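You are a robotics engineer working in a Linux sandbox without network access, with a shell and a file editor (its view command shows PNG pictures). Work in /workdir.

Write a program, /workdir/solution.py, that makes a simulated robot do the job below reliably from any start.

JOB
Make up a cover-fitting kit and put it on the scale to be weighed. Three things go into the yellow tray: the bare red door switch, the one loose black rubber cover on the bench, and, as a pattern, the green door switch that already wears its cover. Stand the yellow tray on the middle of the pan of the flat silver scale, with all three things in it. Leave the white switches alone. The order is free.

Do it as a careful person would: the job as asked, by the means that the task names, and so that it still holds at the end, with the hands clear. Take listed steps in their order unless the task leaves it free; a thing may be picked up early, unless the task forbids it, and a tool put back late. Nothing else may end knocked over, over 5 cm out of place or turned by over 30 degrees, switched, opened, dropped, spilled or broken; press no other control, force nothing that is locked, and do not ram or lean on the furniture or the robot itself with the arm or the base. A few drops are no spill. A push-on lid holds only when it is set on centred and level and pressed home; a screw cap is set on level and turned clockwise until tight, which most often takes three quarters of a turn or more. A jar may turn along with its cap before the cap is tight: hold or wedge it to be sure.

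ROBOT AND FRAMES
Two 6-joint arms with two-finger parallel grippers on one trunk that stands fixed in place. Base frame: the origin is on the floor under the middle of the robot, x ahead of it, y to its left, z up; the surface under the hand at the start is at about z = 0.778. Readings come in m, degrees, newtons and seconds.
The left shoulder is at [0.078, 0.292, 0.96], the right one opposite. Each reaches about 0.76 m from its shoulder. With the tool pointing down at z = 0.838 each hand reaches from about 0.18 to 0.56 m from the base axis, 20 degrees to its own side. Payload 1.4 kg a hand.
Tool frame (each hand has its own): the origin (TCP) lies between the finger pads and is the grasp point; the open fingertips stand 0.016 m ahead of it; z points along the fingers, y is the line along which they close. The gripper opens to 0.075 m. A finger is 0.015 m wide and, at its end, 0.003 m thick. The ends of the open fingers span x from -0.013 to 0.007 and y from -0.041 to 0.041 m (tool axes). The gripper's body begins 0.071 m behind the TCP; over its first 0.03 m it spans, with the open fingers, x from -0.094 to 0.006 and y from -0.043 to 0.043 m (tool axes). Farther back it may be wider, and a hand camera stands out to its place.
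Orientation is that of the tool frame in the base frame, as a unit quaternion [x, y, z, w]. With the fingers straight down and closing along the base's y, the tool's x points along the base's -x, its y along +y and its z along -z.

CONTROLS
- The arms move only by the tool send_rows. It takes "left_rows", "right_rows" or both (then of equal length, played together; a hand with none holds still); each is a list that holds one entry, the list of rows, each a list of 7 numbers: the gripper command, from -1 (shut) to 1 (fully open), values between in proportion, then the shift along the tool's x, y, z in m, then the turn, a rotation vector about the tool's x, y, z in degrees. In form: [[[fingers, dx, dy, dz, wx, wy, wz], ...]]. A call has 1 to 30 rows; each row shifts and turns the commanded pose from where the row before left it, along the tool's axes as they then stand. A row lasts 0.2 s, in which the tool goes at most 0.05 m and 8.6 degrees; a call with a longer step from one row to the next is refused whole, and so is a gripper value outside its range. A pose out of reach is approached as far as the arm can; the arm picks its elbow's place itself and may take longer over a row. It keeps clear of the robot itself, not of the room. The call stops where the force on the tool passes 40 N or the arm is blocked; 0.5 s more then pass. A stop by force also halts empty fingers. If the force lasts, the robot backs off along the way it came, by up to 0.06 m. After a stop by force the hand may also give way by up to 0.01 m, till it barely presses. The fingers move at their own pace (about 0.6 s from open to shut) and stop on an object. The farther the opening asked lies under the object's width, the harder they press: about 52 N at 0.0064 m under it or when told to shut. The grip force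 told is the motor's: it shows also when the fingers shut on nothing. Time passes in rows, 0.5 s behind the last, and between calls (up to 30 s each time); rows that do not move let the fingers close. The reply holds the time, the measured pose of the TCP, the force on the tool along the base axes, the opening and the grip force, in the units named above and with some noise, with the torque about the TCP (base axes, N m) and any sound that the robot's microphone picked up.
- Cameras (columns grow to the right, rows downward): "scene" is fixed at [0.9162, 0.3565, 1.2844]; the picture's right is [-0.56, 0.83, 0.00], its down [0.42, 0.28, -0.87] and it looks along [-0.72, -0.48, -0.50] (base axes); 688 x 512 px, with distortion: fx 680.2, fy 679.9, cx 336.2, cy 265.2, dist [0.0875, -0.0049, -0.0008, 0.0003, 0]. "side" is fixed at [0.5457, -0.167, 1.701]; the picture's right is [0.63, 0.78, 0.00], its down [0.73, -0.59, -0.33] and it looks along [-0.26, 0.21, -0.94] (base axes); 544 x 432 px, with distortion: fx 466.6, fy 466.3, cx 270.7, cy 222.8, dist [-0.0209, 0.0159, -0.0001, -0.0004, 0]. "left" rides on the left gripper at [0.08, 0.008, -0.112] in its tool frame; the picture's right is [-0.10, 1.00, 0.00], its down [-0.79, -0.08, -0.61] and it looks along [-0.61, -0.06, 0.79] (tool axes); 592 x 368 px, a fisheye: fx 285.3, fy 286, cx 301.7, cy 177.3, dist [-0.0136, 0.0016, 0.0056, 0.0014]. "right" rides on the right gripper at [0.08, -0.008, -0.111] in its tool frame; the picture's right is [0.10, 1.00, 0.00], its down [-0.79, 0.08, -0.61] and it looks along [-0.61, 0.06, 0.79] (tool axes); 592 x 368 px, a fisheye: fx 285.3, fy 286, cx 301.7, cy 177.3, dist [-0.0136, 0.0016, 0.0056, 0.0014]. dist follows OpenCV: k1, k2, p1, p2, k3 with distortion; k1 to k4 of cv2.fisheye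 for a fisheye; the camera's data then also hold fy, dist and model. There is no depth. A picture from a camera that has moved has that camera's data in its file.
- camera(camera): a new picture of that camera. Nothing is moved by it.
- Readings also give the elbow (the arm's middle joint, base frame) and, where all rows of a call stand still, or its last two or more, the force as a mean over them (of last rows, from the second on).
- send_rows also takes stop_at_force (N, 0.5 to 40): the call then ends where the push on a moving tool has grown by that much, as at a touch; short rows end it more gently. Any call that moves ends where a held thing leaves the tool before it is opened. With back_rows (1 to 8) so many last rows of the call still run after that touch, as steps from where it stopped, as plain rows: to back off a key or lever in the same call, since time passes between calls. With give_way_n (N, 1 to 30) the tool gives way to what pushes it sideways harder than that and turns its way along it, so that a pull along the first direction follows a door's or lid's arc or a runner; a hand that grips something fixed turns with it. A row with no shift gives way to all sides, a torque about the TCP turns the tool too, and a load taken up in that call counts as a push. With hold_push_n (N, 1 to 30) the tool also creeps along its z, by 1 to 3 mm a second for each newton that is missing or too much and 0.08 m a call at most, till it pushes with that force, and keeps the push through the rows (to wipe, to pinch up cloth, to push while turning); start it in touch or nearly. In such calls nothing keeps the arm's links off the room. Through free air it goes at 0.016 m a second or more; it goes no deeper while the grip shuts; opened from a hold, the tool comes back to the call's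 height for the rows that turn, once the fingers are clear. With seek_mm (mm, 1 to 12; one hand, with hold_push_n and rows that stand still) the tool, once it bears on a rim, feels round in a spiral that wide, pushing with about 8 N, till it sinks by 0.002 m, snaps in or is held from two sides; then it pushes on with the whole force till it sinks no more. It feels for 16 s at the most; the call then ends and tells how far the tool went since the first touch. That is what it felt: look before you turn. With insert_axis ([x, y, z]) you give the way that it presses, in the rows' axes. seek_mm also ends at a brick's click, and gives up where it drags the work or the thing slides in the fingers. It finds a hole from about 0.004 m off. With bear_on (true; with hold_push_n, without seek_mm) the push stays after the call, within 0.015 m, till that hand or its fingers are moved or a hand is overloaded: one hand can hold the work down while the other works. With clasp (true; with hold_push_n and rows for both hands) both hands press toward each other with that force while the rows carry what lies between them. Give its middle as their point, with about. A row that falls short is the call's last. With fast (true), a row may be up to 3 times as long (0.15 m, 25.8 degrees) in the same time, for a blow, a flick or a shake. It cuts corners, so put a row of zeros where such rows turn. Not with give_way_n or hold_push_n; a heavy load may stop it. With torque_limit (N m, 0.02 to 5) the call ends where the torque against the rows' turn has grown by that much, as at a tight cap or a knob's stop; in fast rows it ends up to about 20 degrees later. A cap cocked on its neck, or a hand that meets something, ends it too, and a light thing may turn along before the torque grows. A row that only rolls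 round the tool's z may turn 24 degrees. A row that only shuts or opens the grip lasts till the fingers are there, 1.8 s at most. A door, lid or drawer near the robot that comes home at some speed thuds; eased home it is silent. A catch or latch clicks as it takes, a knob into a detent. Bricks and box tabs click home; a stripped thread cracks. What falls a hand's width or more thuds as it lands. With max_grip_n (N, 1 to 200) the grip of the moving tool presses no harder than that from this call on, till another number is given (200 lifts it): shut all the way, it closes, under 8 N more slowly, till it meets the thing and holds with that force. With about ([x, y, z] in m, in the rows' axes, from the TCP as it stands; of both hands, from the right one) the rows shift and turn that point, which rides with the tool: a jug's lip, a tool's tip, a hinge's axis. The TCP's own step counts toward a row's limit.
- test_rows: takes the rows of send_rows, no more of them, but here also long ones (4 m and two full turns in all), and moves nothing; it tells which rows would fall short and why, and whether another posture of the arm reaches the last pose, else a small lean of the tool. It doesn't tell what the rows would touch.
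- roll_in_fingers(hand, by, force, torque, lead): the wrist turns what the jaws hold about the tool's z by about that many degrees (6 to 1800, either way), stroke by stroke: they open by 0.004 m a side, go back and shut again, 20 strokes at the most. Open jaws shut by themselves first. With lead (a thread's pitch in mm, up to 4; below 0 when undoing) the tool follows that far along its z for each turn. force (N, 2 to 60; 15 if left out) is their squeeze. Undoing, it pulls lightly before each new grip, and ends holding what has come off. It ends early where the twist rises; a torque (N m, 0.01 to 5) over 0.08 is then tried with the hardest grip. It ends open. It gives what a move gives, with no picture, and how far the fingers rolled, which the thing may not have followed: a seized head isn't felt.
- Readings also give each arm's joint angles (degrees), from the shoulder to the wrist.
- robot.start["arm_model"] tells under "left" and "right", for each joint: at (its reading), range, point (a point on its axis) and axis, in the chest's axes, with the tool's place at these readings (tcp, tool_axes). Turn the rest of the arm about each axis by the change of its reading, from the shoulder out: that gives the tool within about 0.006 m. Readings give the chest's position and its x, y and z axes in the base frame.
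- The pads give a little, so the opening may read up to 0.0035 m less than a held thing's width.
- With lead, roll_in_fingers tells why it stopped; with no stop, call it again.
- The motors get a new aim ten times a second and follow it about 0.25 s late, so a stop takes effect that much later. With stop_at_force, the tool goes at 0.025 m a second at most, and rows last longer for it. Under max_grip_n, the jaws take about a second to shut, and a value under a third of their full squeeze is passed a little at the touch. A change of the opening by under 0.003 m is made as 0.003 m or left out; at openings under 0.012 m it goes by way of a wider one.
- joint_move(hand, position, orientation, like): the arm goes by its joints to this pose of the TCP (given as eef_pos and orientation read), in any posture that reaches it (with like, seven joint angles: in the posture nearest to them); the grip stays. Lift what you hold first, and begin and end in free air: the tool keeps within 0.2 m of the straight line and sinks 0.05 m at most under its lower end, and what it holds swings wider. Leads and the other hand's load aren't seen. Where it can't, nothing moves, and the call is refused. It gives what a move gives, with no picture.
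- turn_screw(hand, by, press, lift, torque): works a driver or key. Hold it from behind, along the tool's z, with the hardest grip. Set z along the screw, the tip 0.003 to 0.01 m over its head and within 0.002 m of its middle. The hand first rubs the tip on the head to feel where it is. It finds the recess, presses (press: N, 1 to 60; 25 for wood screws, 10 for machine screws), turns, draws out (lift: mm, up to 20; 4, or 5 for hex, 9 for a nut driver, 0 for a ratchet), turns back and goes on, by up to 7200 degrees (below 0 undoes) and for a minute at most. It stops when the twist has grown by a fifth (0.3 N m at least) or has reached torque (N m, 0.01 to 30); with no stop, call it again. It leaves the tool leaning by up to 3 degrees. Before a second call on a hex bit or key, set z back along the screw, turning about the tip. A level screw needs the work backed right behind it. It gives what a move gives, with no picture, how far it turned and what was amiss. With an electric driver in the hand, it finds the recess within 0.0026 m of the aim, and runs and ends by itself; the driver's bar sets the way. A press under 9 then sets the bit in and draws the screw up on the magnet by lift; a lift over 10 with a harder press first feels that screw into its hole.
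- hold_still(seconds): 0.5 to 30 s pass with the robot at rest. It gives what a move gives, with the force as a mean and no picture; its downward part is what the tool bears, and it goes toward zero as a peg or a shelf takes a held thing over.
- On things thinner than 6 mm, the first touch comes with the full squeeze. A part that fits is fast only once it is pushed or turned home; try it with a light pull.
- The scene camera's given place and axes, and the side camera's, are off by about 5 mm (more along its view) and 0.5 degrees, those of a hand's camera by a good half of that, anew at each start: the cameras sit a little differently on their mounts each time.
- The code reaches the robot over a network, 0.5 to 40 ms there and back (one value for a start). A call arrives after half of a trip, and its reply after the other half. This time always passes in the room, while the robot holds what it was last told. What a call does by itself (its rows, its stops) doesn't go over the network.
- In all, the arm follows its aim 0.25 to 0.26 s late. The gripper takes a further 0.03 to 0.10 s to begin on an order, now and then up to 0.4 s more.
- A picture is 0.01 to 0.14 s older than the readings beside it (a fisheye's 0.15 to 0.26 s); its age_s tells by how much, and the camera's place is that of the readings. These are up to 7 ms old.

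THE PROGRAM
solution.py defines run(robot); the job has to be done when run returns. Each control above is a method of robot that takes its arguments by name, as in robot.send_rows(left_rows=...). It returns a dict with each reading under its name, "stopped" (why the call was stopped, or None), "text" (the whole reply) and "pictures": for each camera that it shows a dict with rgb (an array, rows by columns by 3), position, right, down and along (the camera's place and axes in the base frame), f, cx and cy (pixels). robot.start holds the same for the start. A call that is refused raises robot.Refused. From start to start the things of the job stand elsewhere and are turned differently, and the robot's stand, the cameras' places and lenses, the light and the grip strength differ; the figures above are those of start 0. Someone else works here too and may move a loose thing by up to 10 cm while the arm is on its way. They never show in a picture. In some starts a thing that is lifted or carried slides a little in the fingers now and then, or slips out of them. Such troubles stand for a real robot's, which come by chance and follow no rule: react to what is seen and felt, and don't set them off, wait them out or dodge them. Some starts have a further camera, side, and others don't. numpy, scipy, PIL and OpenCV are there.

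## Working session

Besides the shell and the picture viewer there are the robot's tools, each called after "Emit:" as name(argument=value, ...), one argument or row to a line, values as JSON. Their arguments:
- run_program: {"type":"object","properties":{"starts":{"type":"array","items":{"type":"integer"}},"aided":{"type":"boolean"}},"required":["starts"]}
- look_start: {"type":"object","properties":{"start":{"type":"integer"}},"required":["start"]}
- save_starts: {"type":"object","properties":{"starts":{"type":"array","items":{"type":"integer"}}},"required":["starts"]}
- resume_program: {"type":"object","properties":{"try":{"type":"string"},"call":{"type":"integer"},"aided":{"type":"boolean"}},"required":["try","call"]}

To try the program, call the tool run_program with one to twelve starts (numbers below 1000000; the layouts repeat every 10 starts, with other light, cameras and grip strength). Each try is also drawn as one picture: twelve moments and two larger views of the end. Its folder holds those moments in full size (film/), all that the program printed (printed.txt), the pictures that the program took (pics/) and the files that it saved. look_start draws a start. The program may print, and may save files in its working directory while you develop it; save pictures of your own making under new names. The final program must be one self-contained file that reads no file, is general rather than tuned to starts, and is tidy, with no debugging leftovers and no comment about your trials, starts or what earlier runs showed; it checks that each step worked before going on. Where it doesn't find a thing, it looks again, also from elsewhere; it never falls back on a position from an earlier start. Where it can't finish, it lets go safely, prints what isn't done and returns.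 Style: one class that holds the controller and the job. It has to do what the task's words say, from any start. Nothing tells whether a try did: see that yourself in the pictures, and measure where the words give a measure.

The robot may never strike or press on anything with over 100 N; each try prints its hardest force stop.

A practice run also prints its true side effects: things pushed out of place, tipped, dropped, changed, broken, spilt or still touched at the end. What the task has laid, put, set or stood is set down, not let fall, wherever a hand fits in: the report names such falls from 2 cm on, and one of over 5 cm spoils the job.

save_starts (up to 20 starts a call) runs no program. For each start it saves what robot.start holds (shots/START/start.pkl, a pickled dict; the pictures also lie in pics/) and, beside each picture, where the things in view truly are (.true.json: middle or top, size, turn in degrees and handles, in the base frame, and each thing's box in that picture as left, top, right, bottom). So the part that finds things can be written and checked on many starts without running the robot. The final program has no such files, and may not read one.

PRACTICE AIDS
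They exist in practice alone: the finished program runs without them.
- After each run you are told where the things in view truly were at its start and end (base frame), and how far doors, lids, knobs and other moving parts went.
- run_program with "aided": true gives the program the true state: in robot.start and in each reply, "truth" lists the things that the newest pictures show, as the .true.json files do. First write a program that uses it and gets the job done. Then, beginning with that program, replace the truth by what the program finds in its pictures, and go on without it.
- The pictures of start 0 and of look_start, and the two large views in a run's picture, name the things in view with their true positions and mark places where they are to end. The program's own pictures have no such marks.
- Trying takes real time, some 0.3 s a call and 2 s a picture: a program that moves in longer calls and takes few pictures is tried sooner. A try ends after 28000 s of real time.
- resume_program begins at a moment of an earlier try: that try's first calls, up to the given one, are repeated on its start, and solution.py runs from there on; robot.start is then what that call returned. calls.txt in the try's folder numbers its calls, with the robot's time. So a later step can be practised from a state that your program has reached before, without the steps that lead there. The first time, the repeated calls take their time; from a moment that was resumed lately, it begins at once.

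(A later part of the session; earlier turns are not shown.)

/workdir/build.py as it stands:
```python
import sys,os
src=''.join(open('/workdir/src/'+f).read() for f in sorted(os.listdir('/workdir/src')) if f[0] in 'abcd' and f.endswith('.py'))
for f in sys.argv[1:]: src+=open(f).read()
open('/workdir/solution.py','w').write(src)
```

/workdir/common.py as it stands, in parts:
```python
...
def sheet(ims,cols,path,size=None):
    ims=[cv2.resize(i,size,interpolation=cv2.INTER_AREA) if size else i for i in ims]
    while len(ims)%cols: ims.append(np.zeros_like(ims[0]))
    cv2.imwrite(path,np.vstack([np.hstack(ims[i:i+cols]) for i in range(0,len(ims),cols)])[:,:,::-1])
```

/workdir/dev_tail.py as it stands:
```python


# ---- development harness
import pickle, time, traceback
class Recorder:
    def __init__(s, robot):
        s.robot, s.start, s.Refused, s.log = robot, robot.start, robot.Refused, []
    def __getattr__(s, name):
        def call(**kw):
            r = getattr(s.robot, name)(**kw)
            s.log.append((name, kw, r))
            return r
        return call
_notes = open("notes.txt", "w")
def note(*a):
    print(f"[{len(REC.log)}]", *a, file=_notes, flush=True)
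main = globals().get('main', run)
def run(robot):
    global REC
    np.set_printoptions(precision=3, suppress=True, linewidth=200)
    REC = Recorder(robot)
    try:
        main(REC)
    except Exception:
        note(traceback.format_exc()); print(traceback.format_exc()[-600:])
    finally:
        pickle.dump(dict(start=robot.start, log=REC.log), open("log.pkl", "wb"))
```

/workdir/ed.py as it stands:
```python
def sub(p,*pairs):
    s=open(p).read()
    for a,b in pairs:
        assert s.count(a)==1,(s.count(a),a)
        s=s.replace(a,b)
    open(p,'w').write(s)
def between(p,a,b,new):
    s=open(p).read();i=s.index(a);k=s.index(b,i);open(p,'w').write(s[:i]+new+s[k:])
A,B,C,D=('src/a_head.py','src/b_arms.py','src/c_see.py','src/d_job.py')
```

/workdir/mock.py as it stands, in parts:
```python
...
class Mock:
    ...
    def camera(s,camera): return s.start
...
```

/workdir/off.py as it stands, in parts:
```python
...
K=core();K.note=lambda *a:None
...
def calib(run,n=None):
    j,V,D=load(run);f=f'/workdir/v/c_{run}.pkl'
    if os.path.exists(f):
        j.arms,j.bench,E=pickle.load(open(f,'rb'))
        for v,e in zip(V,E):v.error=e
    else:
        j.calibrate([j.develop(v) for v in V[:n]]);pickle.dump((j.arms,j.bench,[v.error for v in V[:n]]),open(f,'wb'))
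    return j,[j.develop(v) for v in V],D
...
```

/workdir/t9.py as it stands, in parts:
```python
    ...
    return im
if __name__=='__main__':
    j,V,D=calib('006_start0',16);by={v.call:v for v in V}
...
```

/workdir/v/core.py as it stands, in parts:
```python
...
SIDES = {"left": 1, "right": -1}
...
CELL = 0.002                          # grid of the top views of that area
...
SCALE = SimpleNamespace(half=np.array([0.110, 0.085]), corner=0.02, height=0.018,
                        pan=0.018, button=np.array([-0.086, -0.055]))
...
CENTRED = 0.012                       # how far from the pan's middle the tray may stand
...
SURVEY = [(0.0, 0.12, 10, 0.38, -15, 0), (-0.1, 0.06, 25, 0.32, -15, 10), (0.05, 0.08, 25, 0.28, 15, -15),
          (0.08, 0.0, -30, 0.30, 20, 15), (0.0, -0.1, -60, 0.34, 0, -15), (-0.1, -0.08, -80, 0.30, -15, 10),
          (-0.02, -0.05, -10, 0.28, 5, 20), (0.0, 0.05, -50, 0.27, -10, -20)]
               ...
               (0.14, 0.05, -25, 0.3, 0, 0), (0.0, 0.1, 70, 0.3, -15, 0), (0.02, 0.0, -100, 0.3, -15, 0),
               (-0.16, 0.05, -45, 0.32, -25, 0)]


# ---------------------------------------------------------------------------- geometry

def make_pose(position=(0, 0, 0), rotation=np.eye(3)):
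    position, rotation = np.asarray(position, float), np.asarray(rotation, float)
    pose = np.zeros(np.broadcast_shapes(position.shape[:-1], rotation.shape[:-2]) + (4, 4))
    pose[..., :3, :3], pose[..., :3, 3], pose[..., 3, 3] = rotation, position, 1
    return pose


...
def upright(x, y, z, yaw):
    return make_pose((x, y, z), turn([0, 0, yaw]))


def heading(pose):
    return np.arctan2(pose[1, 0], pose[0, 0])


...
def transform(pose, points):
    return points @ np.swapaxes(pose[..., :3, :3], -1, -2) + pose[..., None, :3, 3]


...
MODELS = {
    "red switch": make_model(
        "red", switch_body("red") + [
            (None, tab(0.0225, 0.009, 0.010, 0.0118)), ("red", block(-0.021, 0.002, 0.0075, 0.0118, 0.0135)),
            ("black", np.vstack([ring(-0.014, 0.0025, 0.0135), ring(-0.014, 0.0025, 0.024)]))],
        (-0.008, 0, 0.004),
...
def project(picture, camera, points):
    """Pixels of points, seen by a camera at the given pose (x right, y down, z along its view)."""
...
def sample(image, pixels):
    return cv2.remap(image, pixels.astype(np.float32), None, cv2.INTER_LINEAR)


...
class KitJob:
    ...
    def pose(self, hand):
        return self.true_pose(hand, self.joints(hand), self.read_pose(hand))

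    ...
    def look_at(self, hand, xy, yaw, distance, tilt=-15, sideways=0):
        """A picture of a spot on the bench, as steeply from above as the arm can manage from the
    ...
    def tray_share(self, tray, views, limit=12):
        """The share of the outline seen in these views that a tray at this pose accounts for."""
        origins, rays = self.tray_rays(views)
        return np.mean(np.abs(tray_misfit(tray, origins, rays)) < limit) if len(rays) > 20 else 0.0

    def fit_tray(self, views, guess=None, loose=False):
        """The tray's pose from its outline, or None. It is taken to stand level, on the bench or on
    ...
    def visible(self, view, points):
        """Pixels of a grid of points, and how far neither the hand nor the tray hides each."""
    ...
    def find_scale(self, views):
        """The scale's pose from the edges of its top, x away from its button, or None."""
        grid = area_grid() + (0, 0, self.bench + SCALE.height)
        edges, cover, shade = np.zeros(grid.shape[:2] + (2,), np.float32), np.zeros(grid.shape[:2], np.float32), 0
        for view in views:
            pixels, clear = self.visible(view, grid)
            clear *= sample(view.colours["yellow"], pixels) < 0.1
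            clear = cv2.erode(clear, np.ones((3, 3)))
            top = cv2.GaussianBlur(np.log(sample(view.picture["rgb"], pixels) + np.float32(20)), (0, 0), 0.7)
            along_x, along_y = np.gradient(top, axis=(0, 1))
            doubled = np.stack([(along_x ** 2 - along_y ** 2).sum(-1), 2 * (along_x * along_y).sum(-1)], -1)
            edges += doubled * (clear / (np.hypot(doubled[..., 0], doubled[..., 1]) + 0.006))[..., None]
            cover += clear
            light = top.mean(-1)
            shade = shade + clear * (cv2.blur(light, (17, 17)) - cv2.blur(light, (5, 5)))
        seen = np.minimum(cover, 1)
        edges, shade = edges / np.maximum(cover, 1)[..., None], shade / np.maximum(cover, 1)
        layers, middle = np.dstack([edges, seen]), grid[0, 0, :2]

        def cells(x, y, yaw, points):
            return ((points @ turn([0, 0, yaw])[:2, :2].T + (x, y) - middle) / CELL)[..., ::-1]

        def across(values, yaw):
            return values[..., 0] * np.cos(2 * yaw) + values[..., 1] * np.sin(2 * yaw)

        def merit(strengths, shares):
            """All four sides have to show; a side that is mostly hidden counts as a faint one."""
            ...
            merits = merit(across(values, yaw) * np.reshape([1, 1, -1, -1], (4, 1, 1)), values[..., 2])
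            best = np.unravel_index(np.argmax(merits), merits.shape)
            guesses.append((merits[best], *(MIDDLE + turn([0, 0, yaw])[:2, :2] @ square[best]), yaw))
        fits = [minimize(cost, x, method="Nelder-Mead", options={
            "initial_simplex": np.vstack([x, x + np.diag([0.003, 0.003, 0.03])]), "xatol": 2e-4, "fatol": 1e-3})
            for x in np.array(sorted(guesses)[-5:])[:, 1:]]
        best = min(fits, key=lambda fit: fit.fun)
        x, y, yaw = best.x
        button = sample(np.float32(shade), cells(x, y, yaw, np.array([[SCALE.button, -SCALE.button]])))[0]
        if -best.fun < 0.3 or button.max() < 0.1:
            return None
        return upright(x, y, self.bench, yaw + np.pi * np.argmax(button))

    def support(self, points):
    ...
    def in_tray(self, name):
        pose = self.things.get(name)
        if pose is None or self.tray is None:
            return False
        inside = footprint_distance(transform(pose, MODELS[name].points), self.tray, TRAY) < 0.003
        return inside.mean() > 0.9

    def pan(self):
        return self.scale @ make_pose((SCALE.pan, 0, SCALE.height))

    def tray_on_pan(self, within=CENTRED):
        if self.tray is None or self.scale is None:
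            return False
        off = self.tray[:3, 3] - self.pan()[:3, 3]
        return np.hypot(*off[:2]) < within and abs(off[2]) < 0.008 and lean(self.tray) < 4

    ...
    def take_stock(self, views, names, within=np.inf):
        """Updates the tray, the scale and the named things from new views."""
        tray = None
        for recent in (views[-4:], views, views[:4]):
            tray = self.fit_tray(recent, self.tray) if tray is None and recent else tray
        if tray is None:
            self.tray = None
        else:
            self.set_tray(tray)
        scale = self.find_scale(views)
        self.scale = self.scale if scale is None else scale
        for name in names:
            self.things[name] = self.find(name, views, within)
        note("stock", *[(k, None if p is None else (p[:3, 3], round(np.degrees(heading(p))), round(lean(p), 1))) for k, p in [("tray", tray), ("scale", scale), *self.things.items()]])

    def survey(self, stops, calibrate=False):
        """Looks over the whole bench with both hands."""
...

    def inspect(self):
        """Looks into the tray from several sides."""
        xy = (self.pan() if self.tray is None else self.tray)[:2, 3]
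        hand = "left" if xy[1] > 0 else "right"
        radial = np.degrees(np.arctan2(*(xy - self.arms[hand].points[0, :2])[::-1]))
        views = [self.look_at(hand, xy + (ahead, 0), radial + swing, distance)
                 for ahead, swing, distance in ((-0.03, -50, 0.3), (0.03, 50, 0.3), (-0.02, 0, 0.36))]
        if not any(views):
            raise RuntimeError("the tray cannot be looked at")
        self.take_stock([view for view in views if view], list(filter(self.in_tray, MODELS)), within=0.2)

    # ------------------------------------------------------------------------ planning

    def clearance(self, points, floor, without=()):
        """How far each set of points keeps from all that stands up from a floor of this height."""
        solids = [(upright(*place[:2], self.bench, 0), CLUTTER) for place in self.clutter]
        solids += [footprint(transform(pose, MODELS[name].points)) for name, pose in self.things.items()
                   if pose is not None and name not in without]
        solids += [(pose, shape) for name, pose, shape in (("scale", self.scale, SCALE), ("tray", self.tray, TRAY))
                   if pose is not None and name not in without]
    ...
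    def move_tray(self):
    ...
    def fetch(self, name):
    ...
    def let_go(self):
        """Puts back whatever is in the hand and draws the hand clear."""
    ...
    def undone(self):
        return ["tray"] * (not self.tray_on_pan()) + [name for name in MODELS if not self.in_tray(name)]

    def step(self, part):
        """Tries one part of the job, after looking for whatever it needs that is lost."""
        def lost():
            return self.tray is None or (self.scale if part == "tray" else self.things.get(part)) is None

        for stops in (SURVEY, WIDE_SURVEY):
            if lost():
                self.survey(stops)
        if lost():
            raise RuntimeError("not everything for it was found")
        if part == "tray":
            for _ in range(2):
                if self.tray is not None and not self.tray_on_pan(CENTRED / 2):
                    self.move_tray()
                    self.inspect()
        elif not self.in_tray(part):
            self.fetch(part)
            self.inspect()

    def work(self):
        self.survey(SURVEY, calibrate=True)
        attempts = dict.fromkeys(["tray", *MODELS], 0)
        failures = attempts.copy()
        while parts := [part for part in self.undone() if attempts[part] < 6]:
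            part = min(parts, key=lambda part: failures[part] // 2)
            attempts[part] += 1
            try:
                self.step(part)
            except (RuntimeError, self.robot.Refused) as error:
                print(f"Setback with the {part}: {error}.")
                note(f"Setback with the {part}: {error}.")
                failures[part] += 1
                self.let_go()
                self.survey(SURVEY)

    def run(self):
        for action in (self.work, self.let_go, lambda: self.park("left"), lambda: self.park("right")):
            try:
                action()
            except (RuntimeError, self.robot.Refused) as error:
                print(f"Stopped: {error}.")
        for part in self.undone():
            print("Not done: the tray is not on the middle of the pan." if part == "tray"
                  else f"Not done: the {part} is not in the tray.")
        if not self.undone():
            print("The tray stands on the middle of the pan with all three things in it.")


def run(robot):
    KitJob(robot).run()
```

```bash
cd /workdir; export OMP_NUM_THREADS=1; cat > t12.py <<'E'
from off import *
from common import sheet
def top(j,v,c,z=.796,S=300,p=.001):
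    g=(np.indices((S,S)).transpose(1,2,0)-S/2)*-p+c[:2];P=np.dstack([g,np.full((S,S),z)])
    return K.sample(v.picture['rgb'],K.project(v.picture,v.camera,P)).copy()
def draw(im,c,pose,col,S=300,p=.001):
    q=np.array([[-1,-1],[1,-1],[1,1],[-1,1]])*K.SCALE.half
    w=K.transform(pose,np.c_[q,np.zeros(4)])[:,:2]
    for a in w:cv2.circle(im,tuple(np.int32((c[:2]-a)/p+S/2)[::-1]),1,col,-1)
    for a,b in zip(w,np.roll(w,1,0)):
        for t in (.25,.5,.75):cv2.circle(im,tuple(np.int32((c[:2]-(a+t*(b-a)))/p+S/2)[::-1]),1,col,-1)
if __name__=='__main__':
    j,V,D=calib(sys.argv[1],16);j.tray=j.fit_tray(V[12:16]);s=j.find_scale(V[:16]);print(s[:3,3]);c=s[:3,3];ims=[]
    for v in V[:16]+[v for v in V if 58<v.call<68]:
        im=top(j,v,c);draw(im,c,s,(255,0,0));cv2.putText(im,f'{v.call}{v.hand[0]}',(5,15),0,.5,(255,0,255));ims.append(im)
    sheet(ims,5,'v/a.png')
E
python t12.py 007_start7
```

```text
[ 0.426 -0.127  0.778]
```

View /workdir/v/a.png

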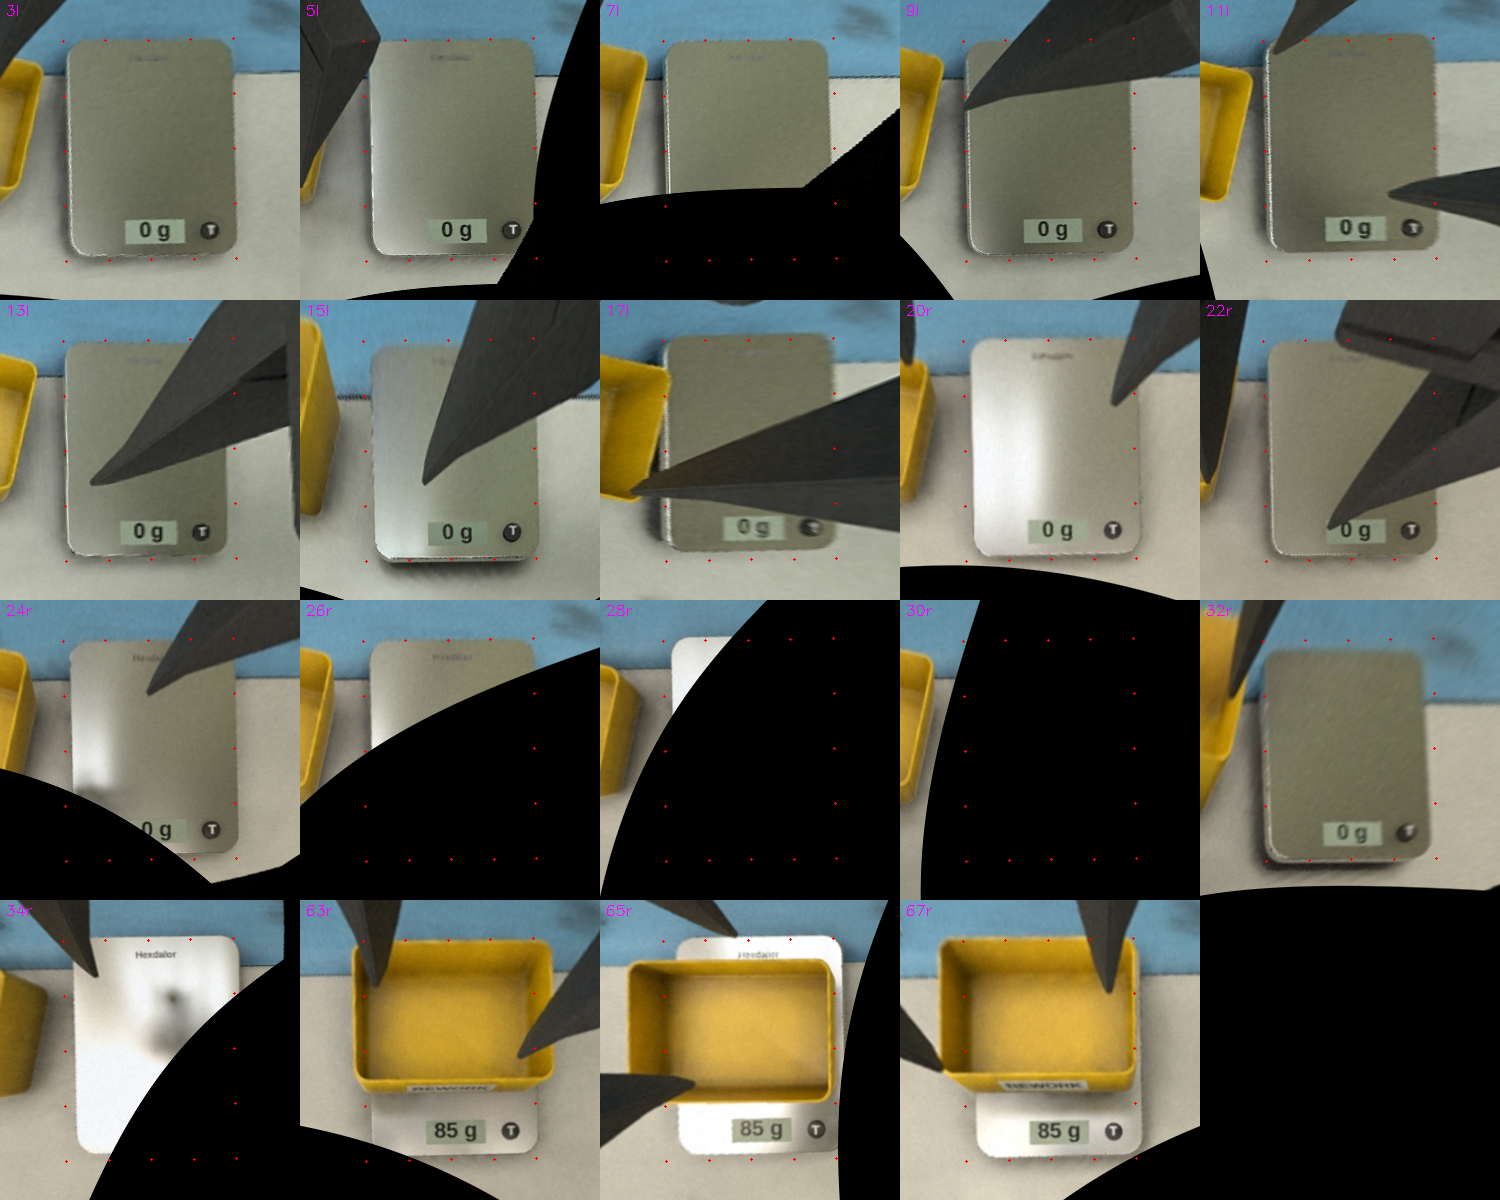

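```bash
cd /workdir; export OMP_NUM_THREADS=1; python - <<'E'
from ed import *
sub(C,('''        edges, cover, shade = np.zeros(grid.shape[:2] + (2,), np.float32), np.zeros(grid.shape[:2], np.float32), 0
''','''        edges, cover = np.zeros(grid.shape[:2] + (2,), np.float32), np.zeros(grid.shape[:2], np.float32)
'''),('''            light = top.mean(-1)
            shade = shade + clear * (cv2.blur(light, (17, 17)) - cv2.blur(light, (5, 5)))
        seen = np.minimum(cover, 1)
        edges, shade = edges / np.maximum(cover, 1)[..., None], shade / np.maximum(cover, 1)
        layers, middle = np.dstack([edges, seen]), grid[0, 0, :2]
''','''        layers = np.dstack([edges / np.maximum(cover, 1)[..., None], np.minimum(cover, 1)])
'''),("+ (x, y) - middle) / CELL","+ (x, y) - grid[0, 0, :2]) / CELL"),
('''        button = sample(np.float32(shade), cells(x, y, yaw, np.array([[SCALE.button, -SCALE.button]])))[0]
        if -best.fun < 0.3 or button.max() < 0.1:
            return None
        return upright(x, y, self.bench, yaw + np.pi * np.argmax(button))
''','''        ways = [upright(x, y, self.bench, yaw + flip) for flip in (0, np.pi)]
        return self.find_button(views, ways) if -best.fun > 0.3 else None

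    def find_button(self, views, guesses):
        """Of some guesses at the scale's pose, the one near which its dark button shows best, shifted
        to fit the button; None if it shows near none."""
        offsets = (np.indices((61, 61, 1))[..., 0].transpose(1, 2, 0) - (30, 30, 0)) * 0.001
        best, darkest = None, 0.15
        for guess in guesses:
            grid, darkness, cover = transform(guess, offsets + np.r_[SCALE.button, SCALE.height]), 0, 0
            for view in views:
                pixels, clear = self.visible(view, grid)
                light = np.log(sample(view.picture["rgb"], pixels).mean(-1) + 20)
                clear = cv2.erode(clear, np.ones((23, 23)))
                darkness = darkness + clear * (cv2.blur(light, (29, 29)) - cv2.GaussianBlur(light, (0, 0), 5))
                cover = cover + clear
            darkness = (darkness / (cover + 0.5))[14:-14, 14:-14]
            cell = np.unravel_index(np.argmax(darkness), darkness.shape)
            note("   button", darkness[cell], cell)
            if darkness[cell] > darkest and 0 < min(cell) and max(cell) < len(darkness) - 1:
                best, darkest = guess @ make_pose(offsets[14:-14, 14:-14][cell]), darkness[cell]
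        return best
'''))
sub(D,('''        scale = self.find_scale(views)
        self.scale = self.scale if scale is None else scale
''','''        scale = None if self.scale is None else self.find_button(views, [self.scale])
        scale = self.find_scale(views) if scale is None else scale
        self.scale = self.scale if scale is None else scale
'''))
E
cat > t13.py <<'E'
from off import *
K.note=lambda *a:print('   ',round(a[1],2),np.array(a[2])-16,end='') if 'button' in a[0] else None
for run in sys.argv[1:]:
    j,V,D=calib(run,16);j.tray=j.fit_tray(V[12:16]);print(run,end='');s=j.find_scale(V[:16]);print(s[:3,3],round(np.degrees(K.heading(s)),1))
    calls=[int(l[1:l.index(']')]) for l in open(f'runs/{run}/notes.txt') if ' stock ' in l][1:5]
    for c in calls:
        vs=[v for v in V if v.call<=c][-3:];j.tray=j.fit_tray(vs);s2=j.find_button(vs,[s]);j.scale=s2
        T=[t for k in range(c) for t in D['log'][k][2]['truth'] or []]
        tt=np.array([t for t in T if 'tray' in t['name']][-1]['centre'])-[t for t in T if 'pan' in t['name']][-1]['top']
        print(c,None if s2 is None else (j.tray-j.pan())[:2,3],'true',tt[:2])
E
(python t13.py 007_start7 007_start6 006_start2 > v/o1.txt & python t13.py 007_start4 007_start5 006_start0 > v/o2.txt; wait); cat v/o1.txt v/o2.txt
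```

```text
007_start7    0.14 [3 1]    0.0 [-10  11]007_start4    0.16 [-1  1]    0.0 [ 1 -9][ 0.431 -0.133  0.778] -0.0
    0.23 [ 1 -5]68 [-0.002  0.006] true [-0.003  0.003]
    0.24 [ 0 -5]108 [-0.001  0.006] true [-0.002  0.003]
    0.23 [ 1 -6]139 [-0.001  0.006] true [-0.002  0.003]
    0.24 [ 1 -6]171 [-0.001  0.006] true [-0.002  0.003]
007_start5    0.01 [-16  16]    0.14 [-2  2]Traceback (most recent call last):
  File "/workdir/t13.py", line 4, in <module>
    j,V,D=calib(run,16);j.tray=j.fit_tray(V[12:16]);print(run,end='');s=j.find_scale(V[:16]);print(s[:3,3],round(np.degrees(K.heading(s)),1))
                                                                                                   ~^^^^^^
TypeError: 'NoneType' object is not subscriptable
Traceback (most recent call last):
  File "/workdir/t13.py", line 4, in <module>
    j,V,D=calib(run,16);j.tray=j.fit_tray(V[12:16]);print(run,end='');s=j.find_scale(V[:16]);print(s[:3,3],round(np.degrees(K.heading(s)),1))
                                                                                                   ~^^^^^^
TypeError: 'NoneType' object is not subscriptable
```

```bash
cd /workdir; export OMP_NUM_THREADS=1; sed -i 's/best, darkest = None, 0.15/best, darkest = None, 0.07/' src/c_see.py
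(python t13.py 007_start7 007_start6 006_start2 > v/o1.txt & python t13.py 007_start5 006_start0 006_start1 > v/o2.txt; wait); cat v/o1.txt v/o2.txt
```

```text
007_start7    0.14 [3 1]    0.0 [-10  11][ 0.429 -0.126  0.778] 1.0
    0.2 [ 0 -8]67 [-0.003  0.008] true [-0.006  0.008]
    0.2 [ 0 -8]98 [-0.003  0.008] true [-0.006  0.008]
    0.2 [ 0 -8]131 [-0.003  0.009] true [-0.006  0.008]
    0.2 [ 0 -7]160 [-0.003  0.008] true [-0.006  0.008]
007_start6    0.02 [-16  -4]    0.16 [2 4][ 0.437 -0.13   0.778] 1.1
    0.27 [ 1 -8]66 [-0.004  0.005] true [-0.006  0.003]
    0.27 [ 1 -8]98 [0.001 0.002] true [-0.001  0.   ]
    0.27 [ 1 -7]132 [0.001 0.001] true [-0.001  0.   ]
    0.27 [ 1 -7]162 [0.001 0.001] true [-0.001  0.   ]
006_start2    0.18 [-1  3]    0.01 [-16  16][ 0.467 -0.14   0.778] -0.0
    0.15 [0 3]93 [-0.003  0.192] true [-0.005  0.201]
    0.16 [1 2]154 [-0.     0.195] true [-0.002  0.203]
    0.12 [0 2]195 [-0.013  0.226] true [-0.017  0.23 ]
    0.11 [1 1]226 [-0.008  0.229] true [-0.012  0.23 ]
007_start5    0.01 [-16  16]    0.14 [-2  2][ 0.432 -0.083  0.778] -0.0
    0.24 [ 1 -6]67 [0.002 0.003] true [ 0.    -0.001]
    0.24 [ 1 -6]103 [0.002 0.003] true [ 0.    -0.001]
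    0.23 [ 1 -5]136 [0.002 0.002] true [ 0.    -0.001]
    0.24 [ 1 -5]167 [0.002 0.002] true [ 0.    -0.001]
006_start0    0.17 [4 3]    0.0 [-10  11][ 0.432 -0.134  0.778] 0.0
    0.23 [-1 -6]71 [-0.008  0.006] true [-0.01   0.003]
    0.22 [-1 -6]101 [ 0.001 -0.   ] true [-0.002 -0.001]
    0.22 [-1 -6]138 [ 0.001 -0.   ] true [-0.002 -0.001]
    0.22 [ 0 -7]197 [-0.003 -0.002] true [-0.004 -0.003]
006_start1    0.19 [2 0]    0.0 [-12  11][ 0.424 -0.191  0.778] -0.0
    0.25 [-1 -3]67 [-0.     0.005] true [-0.002  0.005]
    0.21 [-1 -5]101 [-0.001  0.005] true [-0.002  0.005]
    0.25 [-1 -4]132 [-0.     0.005] true [-0.002  0.005]
    0.25 [-1 -5]162 [-0.001  0.005] true [-0.002  0.005]
```

```bash
cd /workdir; export OMP_NUM_THREADS=1; python - <<'E'
from ed import *
sub(C,('''                clear = cv2.erode(clear, np.ones((23, 23)))
                darkness''','''                sight = view.camera[:3, 3] - grid[30, 30]
                clear = cv2.erode(clear, np.ones((23, 23))) * (sight[2] / np.linalg.norm(sight)) ** 12   # steep is best
                darkness'''),("(cover + 0.5))[14","(cover + 0.03))[14"))
E
(python t13.py 007_start7 007_start6 006_start2 007_start4 > v/o1.txt & python t13.py 007_start5 006_start0 006_start1 > v/o2.txt; wait); cat v/o1.txt v/o2.txt | awk '/start/{n=0} n++<3'
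```

```text
007_start7    0.18 [ 3 -5]    0.0 [10 15][ 0.43  -0.132  0.778] 1.0
    0.24 [ 0 -2]67 [-0.003  0.008] true [-0.006  0.008]
    0.24 [ 0 -2]98 [-0.003  0.008] true [-0.006  0.008]
007_start6    0.0 [16 12]    0.18 [2 0][ 0.437 -0.134  0.778] 1.1
    0.31 [ 0 -3]66 [-0.003  0.004] true [-0.006  0.003]
    0.31 [ 1 -3]98 [0.001 0.001] true [-0.001  0.   ]
006_start2    0.18 [-1  0]    0.0 [ 5 10][ 0.467 -0.143  0.778] -0.0
    0.0 [0 6]93 None true [-0.005  0.201]
    0.0 [1 5]154 None true [-0.002  0.203]
007_start4    0.19 [-1 -3]    0.0 [  3 -10][ 0.431 -0.137  0.778] -0.0
    0.28 [ 1 -1]68 [-0.002  0.006] true [-0.003  0.003]
    0.28 [ 0 -1]108 [-0.001  0.006] true [-0.002  0.003]
007_start5    0.0 [-6 16]    0.17 [-1 -3][ 0.433 -0.088  0.778] -0.0
    0.27 [ 0 -1]67 [0.002 0.003] true [ 0.    -0.001]
    0.27 [ 0 -1]103 [0.002 0.003] true [ 0.    -0.001]
006_start0    0.17 [ 2 -1]    0.0 [12  5][ 0.43  -0.138  0.778] 0.0
    0.27 [ 1 -2]71 [-0.008  0.006] true [-0.01   0.003]
    0.27 [ 2 -2]101 [-0. -0.] true [-0.002 -0.001]
006_start1    0.18 [ 2 -1]    -0.0 [-6 16][ 0.424 -0.192  0.778] -0.0
    0.29 [-1 -2]67 [-0.     0.005] true [-0.002  0.005]
    0.25 [-1 -4]101 [-0.001  0.005] true [-0.002  0.005]
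```

```bash
cd /workdir; export OMP_NUM_THREADS=1; python - <<'E'
from ed import *
between(D,'    def inspect(self','    # ------------------------------------------------------------------------ planning','''    def inspect(self):
        """Looks into the tray from several sides, and ends with the hand drawn well back."""
        xy = (self.pan() if self.tray is None else self.tray)[:2, 3]
        hand = "left" if xy[1] > 0 else "right"
        radial = np.degrees(np.arctan2(*(xy - self.arms[hand].points[0, :2])[::-1]))
        for _ in range(3):
            views = [self.look_at(hand, xy + (ahead, 0), radial + swing, distance, tilt)
                     for ahead, swing, distance, tilt in INSPECTION]
            views = [view for view in views if view]
            if not views:
                raise RuntimeError("the tray cannot be looked at")
            tray = self.fit_tray(views, self.tray)
            note("inspect", tray is not None and [round(self.tray_share(tray, [view], 20), 2) for view in views], self.pose(hand)[:3, 3])
            if tray is not None and all(self.tray_share(tray, [view], 20) > 0.6 for view in (views[0], views[-1])):
                break   # otherwise it was moved between the views
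        self.take_stock(views, list(filter(self.in_tray, MODELS)), within=0.2)

''')
sub(A,('''               (-0.16, 0.05, -45, 0.32, -25, 0)]
''','''               (-0.16, 0.05, -45, 0.32, -25, 0)]
# Views into the tray: the spot's x from its middle, the swing round it, the distance and the tilt.
INSPECTION = [(-0.03, -50, 0.3, -15), (0.03, 50, 0.3, -15), (-0.02, 0, 0.36, -15), (-0.03, 0, 0.42, 5)]
'''))
sub(D,('''        if part == "tray":
            for _ in range(2):
                if self.tray is not None and not self.tray_on_pan(CENTRED / 2):
                    self.move_tray()
                    self.inspect()
        elif not self.in_tray(part):
            self.fetch(part)
            self.inspect()
''','''        if part == "tray" and not self.tray_on_pan():
            self.move_tray()
        elif part != "tray" and not self.in_tray(part):
            self.fetch(part)
        self.inspect()
        if part == "tray" and self.tray_on_pan() and not self.tray_on_pan(CENTRED / 2):
            self.move_tray()
            self.inspect()
'''),('''                self.let_go()
                self.survey(SURVEY)
''','''                self.let_go()
                self.survey(SURVEY)
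                if not self.undone():
                    self.inspect()
'''))
between(D,'    def run(self','def run(robot)','''    def run(self):
        def attempt(action, *arguments):
            try:
                action(*arguments)
            except (RuntimeError, self.robot.Refused) as error:
                print(f"Stopped: {error}.")

        attempt(self.work)
        attempt(self.let_go)
        if not self.undone():
            print("The tray stands on the middle of the pan with all three things in it.")
            return
        for hand in SIDES:
            attempt(self.park, hand)
        for part in self.undone():
            print("Not done: the tray is not on the middle of the pan." if part == "tray"
                  else f"Not done: the {part} is not in the tray.")


''')
E
python build.py dev_tail.py
```

```text
(no output)
```

Emit:
run_program(
  starts=[3,8,9,12],
  aided=true,
)

```text
start 3: the program ran to its end; ended at 262 s after 174 calls; force stops 0; side effects: none; picture: runs/008_start3/film.png
truly, at the start (base frame, m): red master switch middle [0.572, 0.046, 0.788], turned -90.0 degrees; yellow rework tray middle [0.46, 0.078, 0.802], turned 93.0 degrees; new rubber cover middle [0.261, 0.019, 0.786], turned 100.0 degrees; green master switch middle [0.341, 0.086, 0.789], turned -90.0 degrees; parts scale pan top [0.448, -0.14, 0.796], turned -90.0 degrees; cover's boot middle [0.314, 0.1, 0.789], slid to 0.0 (shut 0.0, open 0.004); rubber cover middle [0.324, 0.086, 0.789], turned -90.0 degrees; cover's boot middle [0.263, 0.005, 0.796], slid to 0.0 (shut 0.0, open 0.004); parts scale tare button middle [0.344, -0.195, 0.797], slid to -0.0 (shut 0.0, open 0.002); parts scale middle [0.43, -0.14, 0.787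], turned -90.0 degrees; switch plunger middle [0.552, 0.06, 0.789], slid to 0.0 (shut 0.0, open 0.001); rubber cover middle [0.564, 0.151, 0.791], turned -90.0 degrees; covered door switch middle [0.581, 0.151, 0.791], turned -90.0 degrees; cover's boot middle [0.599, 0.157, 0.791], slid to 0.0 (shut 0.0, open 0.004); rubber cover middle [0.609, 0.143, 0.791], turned -90.0 degrees; covered door switch middle [0.626, 0.143, 0.791], turned -90.0 degrees
truly, at the end (base frame, m): red master switch middle [0.455, -0.179, 0.808], turned -132.0 degrees; yellow rework tray middle [0.439, -0.134, 0.818], turned 91.0 degrees; new rubber cover middle [0.445, -0.096, 0.808], turned 91.0 degrees; green master switch middle [0.421, -0.156, 0.811], turned -91.0 degrees; parts scale pan top [0.448, -0.14, 0.796], turned -90.0 degrees; parts scale tare button middle [0.344, -0.195, 0.797], slid to -0.0 (shut 0.0, open 0.002); cover's boot middle [0.394, -0.142, 0.811], slid to 0.0 (shut 0.0, open 0.004); rubber cover middle [0.404, -0.156, 0.811], turned -91.0 degrees; cover's boot middle [0.446, -0.11, 0.818], slid to 0.0 (shut 0.0, open 0.004); switch plunger middle [0.45, -0.155, 0.809], slid to 0.0 (shut 0.0, open 0.001); parts scale middle [0.43, -0.14, 0.787], turned -90.0 degrees; bare door switch middle [0.555, 0.431, 0.798], turned -52.0 degrees; bare door switch middle [0.575, 0.448, 0.788], turned 169.0 degrees; bare door switch middle [0.599, 0.358, 0.788], turned -33.0 degrees; bare door switch middle [0.598, 0.399, 0.805], turned -63.0 degrees; bare door switch middle [0.587, 0.482, 0.788], turned 75.0 degrees
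truly, parts that move: cover's boot slides from 0 (shut) to 4 (open) mm: 0 at the start, 0 to 0 on the way, 0 at the end; parts scale tare button slides from 0 (shut) to 2 (open) mm: -0 at the start, -0 to -0 on the way, -0 at the end; switch plunger slides from 0 (shut) to 1 (open) mm: 0 at the start, 0 to 0 on the way, 0 at the end; tester's air valve turns from 0 (shut) to 90 (open) degrees: 90 at the start, 90 to 90 on the way, 90 at the end; switch plunger slides from 0 (shut) to 8 (open) mm: 0.1 at the start, 0 to 0.1 on the way, 0.1 at the end; count reset button slides from 0 (shut) to 4 (open) mm: -0 at the start, -0 to -0 on the way, -0 at the end; tester's power switch turns from 0 (shut) to 90 (open) degrees: 90 at the start, 90 to 90 on the way, 90 at the end
The tray stands on the middle of the pan with all three things in it.

start 8: the program ran to its end; ended at 17 s after 14 calls; force stops 0; side effects: none; picture: runs/008_start8/film.png
truly, at the start (base frame, m): red master switch middle [0.572, 0.046, 0.788], turned -90.0 degrees; yellow rework tray middle [0.44, 0.06, 0.8], turned -90.0 degrees; new rubber cover middle [0.281, 0.106, 0.786], turned 62.0 degrees; green master switch middle [0.341, 0.086, 0.789], turned -90.0 degrees; parts scale pan top [0.448, -0.14, 0.796], turned -90.0 degrees; cover's boot middle [0.275, 0.094, 0.796], slid to 0.0 (shut 0.0, open 0.004); rubber cover middle [0.324, 0.086, 0.789], turned -90.0 degrees; parts scale tare button middle [0.344, -0.195, 0.797], slid to -0.0 (shut 0.0, open 0.002); parts scale middle [0.43, -0.14, 0.787], turned -90.0 degrees; rubber cover middle [0.564, 0.151, 0.791], turned -90.0 degrees; switch plunger middle [0.552, 0.06, 0.789], slid to 0.0 (shut 0.0,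 open 0.001); covered door switch middle [0.581, 0.151, 0.791], turned -90.0 degrees; rubber cover middle [0.609, 0.143, 0.791], turned -90.0 degrees; covered door switch middle [0.626, 0.143, 0.791], turned -90.0 degrees; bare door switch middle [0.599, 0.358, 0.788], turned -33.0 degrees; bare door switch middle [0.555, 0.431, 0.798], turned -52.0 degrees
truly, at the end (base frame, m): red master switch middle [0.572, 0.046, 0.788], turned -90.0 degrees; yellow rework tray middle [0.44, 0.06, 0.8], turned -90.0 degrees; new rubber cover middle [0.281, 0.106, 0.786], turned 62.0 degrees; green master switch middle [0.341, 0.086, 0.789], turned -90.0 degrees; parts scale pan top [0.448, -0.14, 0.796], turned -90.0 degrees; parts scale tare button middle [0.344, -0.195, 0.797], slid to -0.0 (shut 0.0, open 0.002); cover's boot middle [0.275, 0.094, 0.796], slid to 0.0 (shut 0.0, open 0.004); cover's boot middle [0.314, 0.1, 0.789], slid to 0.0 (shut 0.0, open 0.004); rubber cover middle [0.324, 0.086, 0.789], turned -90.0 degrees; parts scale middle [0.43, -0.14, 0.787], turned -90.0 degrees; cover's boot middle [0.554, 0.165, 0.791], slid to 0.0 (shut 0.0, open 0.004); switch plunger middle [0.535, 0.437, 0.786], slid to 0.0001 (shut 0.0, open 0.008); bare door switch middle [0.555, 0.431, 0.798], turned -52.0 degrees; rubber cover middle [0.564, 0.151, 0.791], turned -90.0 degrees; covered door switch middle [0.581, 0.151, 0.791], turned -90.0 degrees; bare door switch middle [0.599, 0.358, 0.788], turned -33.0 degrees
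truly, parts that move: cover's boot slides from 0 (shut) to 4 (open) mm: 0 at the start, 0 to 0 on the way, 0 at the end; parts scale tare button slides from 0 (shut) to 2 (open) mm: -0 at the start, -0 to -0 on the way, -0 at the end; switch plunger slides from 0 (shut) to 1 (open) mm: 0 at the start, 0 to 0 on the way, 0 at the end; tester's power switch turns from 0 (shut) to 90 (open) degrees: 90 at the start, 90 to 90 on the way, 90 at the end; start button slides from 0 (shut) to 4 (open) mm: -0 at the start, -0 to -0 on the way, -0 at the end; switch plunger slides from 0 (shut) to 8 (open) mm: 0.1 at the start, 0.1 to 0.1 on the way, 0.1 at the end
Stopped: the left hand did not get where it was sent.
Stopped: the left hand did not get where it was sent.
Not done: the tray is not on the middle of the pan.
Not done: the red switch is not in the tray.
Not done: the green switch is not in the tray.
Not done: the rubber cover is not in the tray.

start 9: the program ran to its end; ended at 258 s after 179 calls; force stops 0; side effects: none; picture: runs/008_start9/film.png
truly, at the start (base frame, m): red master switch middle [0.622, 0.046, 0.788], turned -90.0 degrees; yellow rework tray middle [0.48, 0.076, 0.8], turned 92.0 degrees; new rubber cover middle [0.292, -0.059, 0.786], turned -94.0 degrees; green master switch middle [0.391, 0.086, 0.789], turned -90.0 degrees; parts scale pan top [0.498, -0.14, 0.796], turned -90.0 degrees; cover's boot middle [0.364, 0.1, 0.789], slid to 0.0 (shut 0.0, open 0.004); cover's boot middle [0.293, -0.045, 0.796], slid to 0.0 (shut 0.0, open 0.004); parts scale tare button middle [0.394, -0.195, 0.797], slid to -0.0 (shut 0.0, open 0.002); rubber cover middle [0.374, 0.086, 0.789], turned -90.0 degrees; parts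 scale middle [0.48, -0.14, 0.787], turned -90.0 degrees; cover's boot middle [0.604, 0.165, 0.791], slid to 0.0 (shut 0.0, open 0.004); rubber cover middle [0.614, 0.151, 0.791], turned -90.0 degrees; switch plunger middle [0.602, 0.06, 0.789], slid to 0.0 (shut 0.0, open 0.001); covered door switch middle [0.631, 0.151, 0.791], turned -90.0 degrees; cover's boot middle [0.649, 0.157, 0.791], slid to 0.0 (shut 0.0, open 0.004); rubber cover middle [0.659, 0.143, 0.791], turned -90.0 degrees
truly, at the end (base frame, m): red master switch middle [0.511, -0.121, 0.808], turned -137.0 degrees; yellow rework tray middle [0.495, -0.135, 0.818], turned 88.0 degrees; new rubber cover middle [0.484, -0.179, 0.808], turned -108.0 degrees; green master switch middle [0.478, -0.11, 0.811], turned -92.0 degrees; parts scale pan top [0.498, -0.14, 0.796], turned -90.0 degrees; parts scale tare button middle [0.394, -0.195, 0.797], slid to -0.0 (shut 0.0, open 0.002); cover's boot middle [0.488, -0.166, 0.818], slid to 0.0 (shut 0.0, open 0.004); rubber cover middle [0.461, -0.11, 0.811], turned -92.0 degrees; parts scale middle [0.48, -0.14, 0.787], turned -90.0 degrees; switch plunger middle [0.508, -0.097, 0.809], slid to 0.0 (shut 0.0, open 0.001); bare door switch middle [0.605, 0.431, 0.798], turned -52.0 degrees; bare door switch middle [0.625, 0.448, 0.788], turned 169.0 degrees; switch plunger middle [0.649, 0.417, 0.81], slid to 0.0 (shut 0.0, open 0.008); bare door switch middle [0.649, 0.358, 0.788], turned -33.0 degrees; bare door switch middle [0.648, 0.399, 0.805], turned -63.0 degrees; cover's boot middle [0.604, 0.165, 0.791], slid to 0.0 (shut 0.0, open 0.004)
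truly, parts that move: cover's boot slides from 0 (shut) to 4 (open) mm: 0 at the start, 0 to 0 on the way, 0 at the end; parts scale tare button slides from 0 (shut) to 2 (open) mm: -0 at the start, -0 to -0 on the way, -0 at the end; switch plunger slides from 0 (shut) to 1 (open) mm: 0 at the start, 0 to 0 on the way, 0 at the end; switch plunger slides from 0 (shut) to 8 (open) mm: 0 at the start, 0 to 0.1 on the way, 0 at the end; tester's air valve turns from 0 (shut) to 90 (open) degrees: 90 at the start, 90 to 90 on the way, 90 at the end; count reset button slides from 0 (shut) to 4 (open) mm: -0 at the start, -0 to -0 on the way, -0 at the end; start button slides from 0 (shut) to 4 (open) mm: -0 at the start, -0 to -0 on the way, -0 at the end; tester's power switch turns from 0 (shut) to 90 (open) degrees: 90 at the start, 90 to 90 on the way, 90 at the end
The tray stands on the middle of the pan with all three things in it.

start 12: the program ran to its end; ended at 263 s after 177 calls; force stops 0; side effects: none; picture: runs/008_start12/film.png
truly, at the start (base frame, m): red master switch middle [0.622, 0.046, 0.788], turned -90.0 degrees; yellow rework tray middle [0.49, 0.06, 0.8], turned -90.0 degrees; new rubber cover middle [0.336, 0.07, 0.786], turned -104.0 degrees; green master switch middle [0.391, 0.086, 0.789], turned -90.0 degrees; parts scale pan top [0.498, -0.14, 0.796], turned -90.0 degrees; cover's boot middle [0.339, 0.083, 0.796], slid to 0.0 (shut 0.0, open 0.004); cover's boot middle [0.364, 0.1, 0.789], slid to 0.0 (shut 0.0, open 0.004); rubber cover middle [0.374, 0.086, 0.789], turned -90.0 degrees; parts scale tare button middle [0.394, -0.195, 0.797], slid to -0.0 (shut 0.0, open 0.002); parts scale middle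 [0.48, -0.14, 0.787], turned -90.0 degrees; cover's boot middle [0.604, 0.165, 0.791], slid to 0.0 (shut 0.0, open 0.004); rubber cover middle [0.614, 0.151, 0.791], turned -90.0 degrees; switch plunger middle [0.602, 0.06, 0.789], slid to 0.0 (shut 0.0, open 0.001); covered door switch middle [0.631, 0.151, 0.791], turned -90.0 degrees; cover's boot middle [0.649, 0.157, 0.791], slid to 0.0 (shut 0.0, open 0.004); rubber cover middle [0.659, 0.143, 0.791], turned -90.0 degrees
truly, at the end (base frame, m): red master switch middle [0.504, -0.121, 0.813], turned -119.0 degrees; yellow rework tray middle [0.498, -0.138, 0.818], turned -90.0 degrees; new rubber cover middle [0.476, -0.095, 0.81], turned -79.0 degrees; green master switch middle [0.497, -0.19, 0.811], turned 179.0 degrees; parts scale pan top [0.498, -0.14, 0.796], turned -90.0 degrees; parts scale tare button middle [0.394, -0.195, 0.797], slid to -0.0 (shut 0.0, open 0.002); cover's boot middle [0.471, -0.082, 0.82], slid to 0.0 (shut 0.0, open 0.004); rubber cover middle [0.497, -0.173, 0.811], turned 179.0 degrees; cover's boot middle [0.511, -0.163, 0.811], slid to 0.0 (shut 0.0, open 0.004); parts scale middle [0.48, -0.14, 0.787], turned -90.0 degrees; switch plunger middle [0.495, -0.101, 0.805], slid to 0.0 (shut 0.0, open 0.001); bare door switch middle [0.605, 0.431, 0.798], turned -52.0 degrees; switch plunger middle [0.615, 0.474, 0.789], slid to 0.0 (shut 0.0, open 0.008); bare door switch middle [0.625, 0.448, 0.788], turned 169.0 degrees; switch plunger middle [0.635, 0.426, 0.789], slid to 0.0 (shut 0.0, open 0.008); switch plunger middle [0.649, 0.417, 0.81], slid to 0.0 (shut 0.0, open 0.008)
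truly, parts that move: cover's boot slides from 0 (shut) to 4 (open) mm: 0 at the start, 0 to 0 on the way, 0 at the end; parts scale tare button slides from 0 (shut) to 2 (open) mm: -0 at the start, -0 to -0 on the way, -0 at the end; switch plunger slides from 0 (shut) to 1 (open) mm: 0 at the start, 0 to 0 on the way, 0 at the end; switch plunger slides from 0 (shut) to 8 (open) mm: 0 at the start, 0 to 0.1 on the way, 0 at the end; tester's air valve turns from 0 (shut) to 90 (open) degrees: 90 at the start, 90 to 90 on the way, 90 at the end; count reset button slides from 0 (shut) to 4 (open) mm: -0 at the start, -0 to -0 on the way, -0 at the end
The tray stands on the middle of the pan with all three things in it.
```

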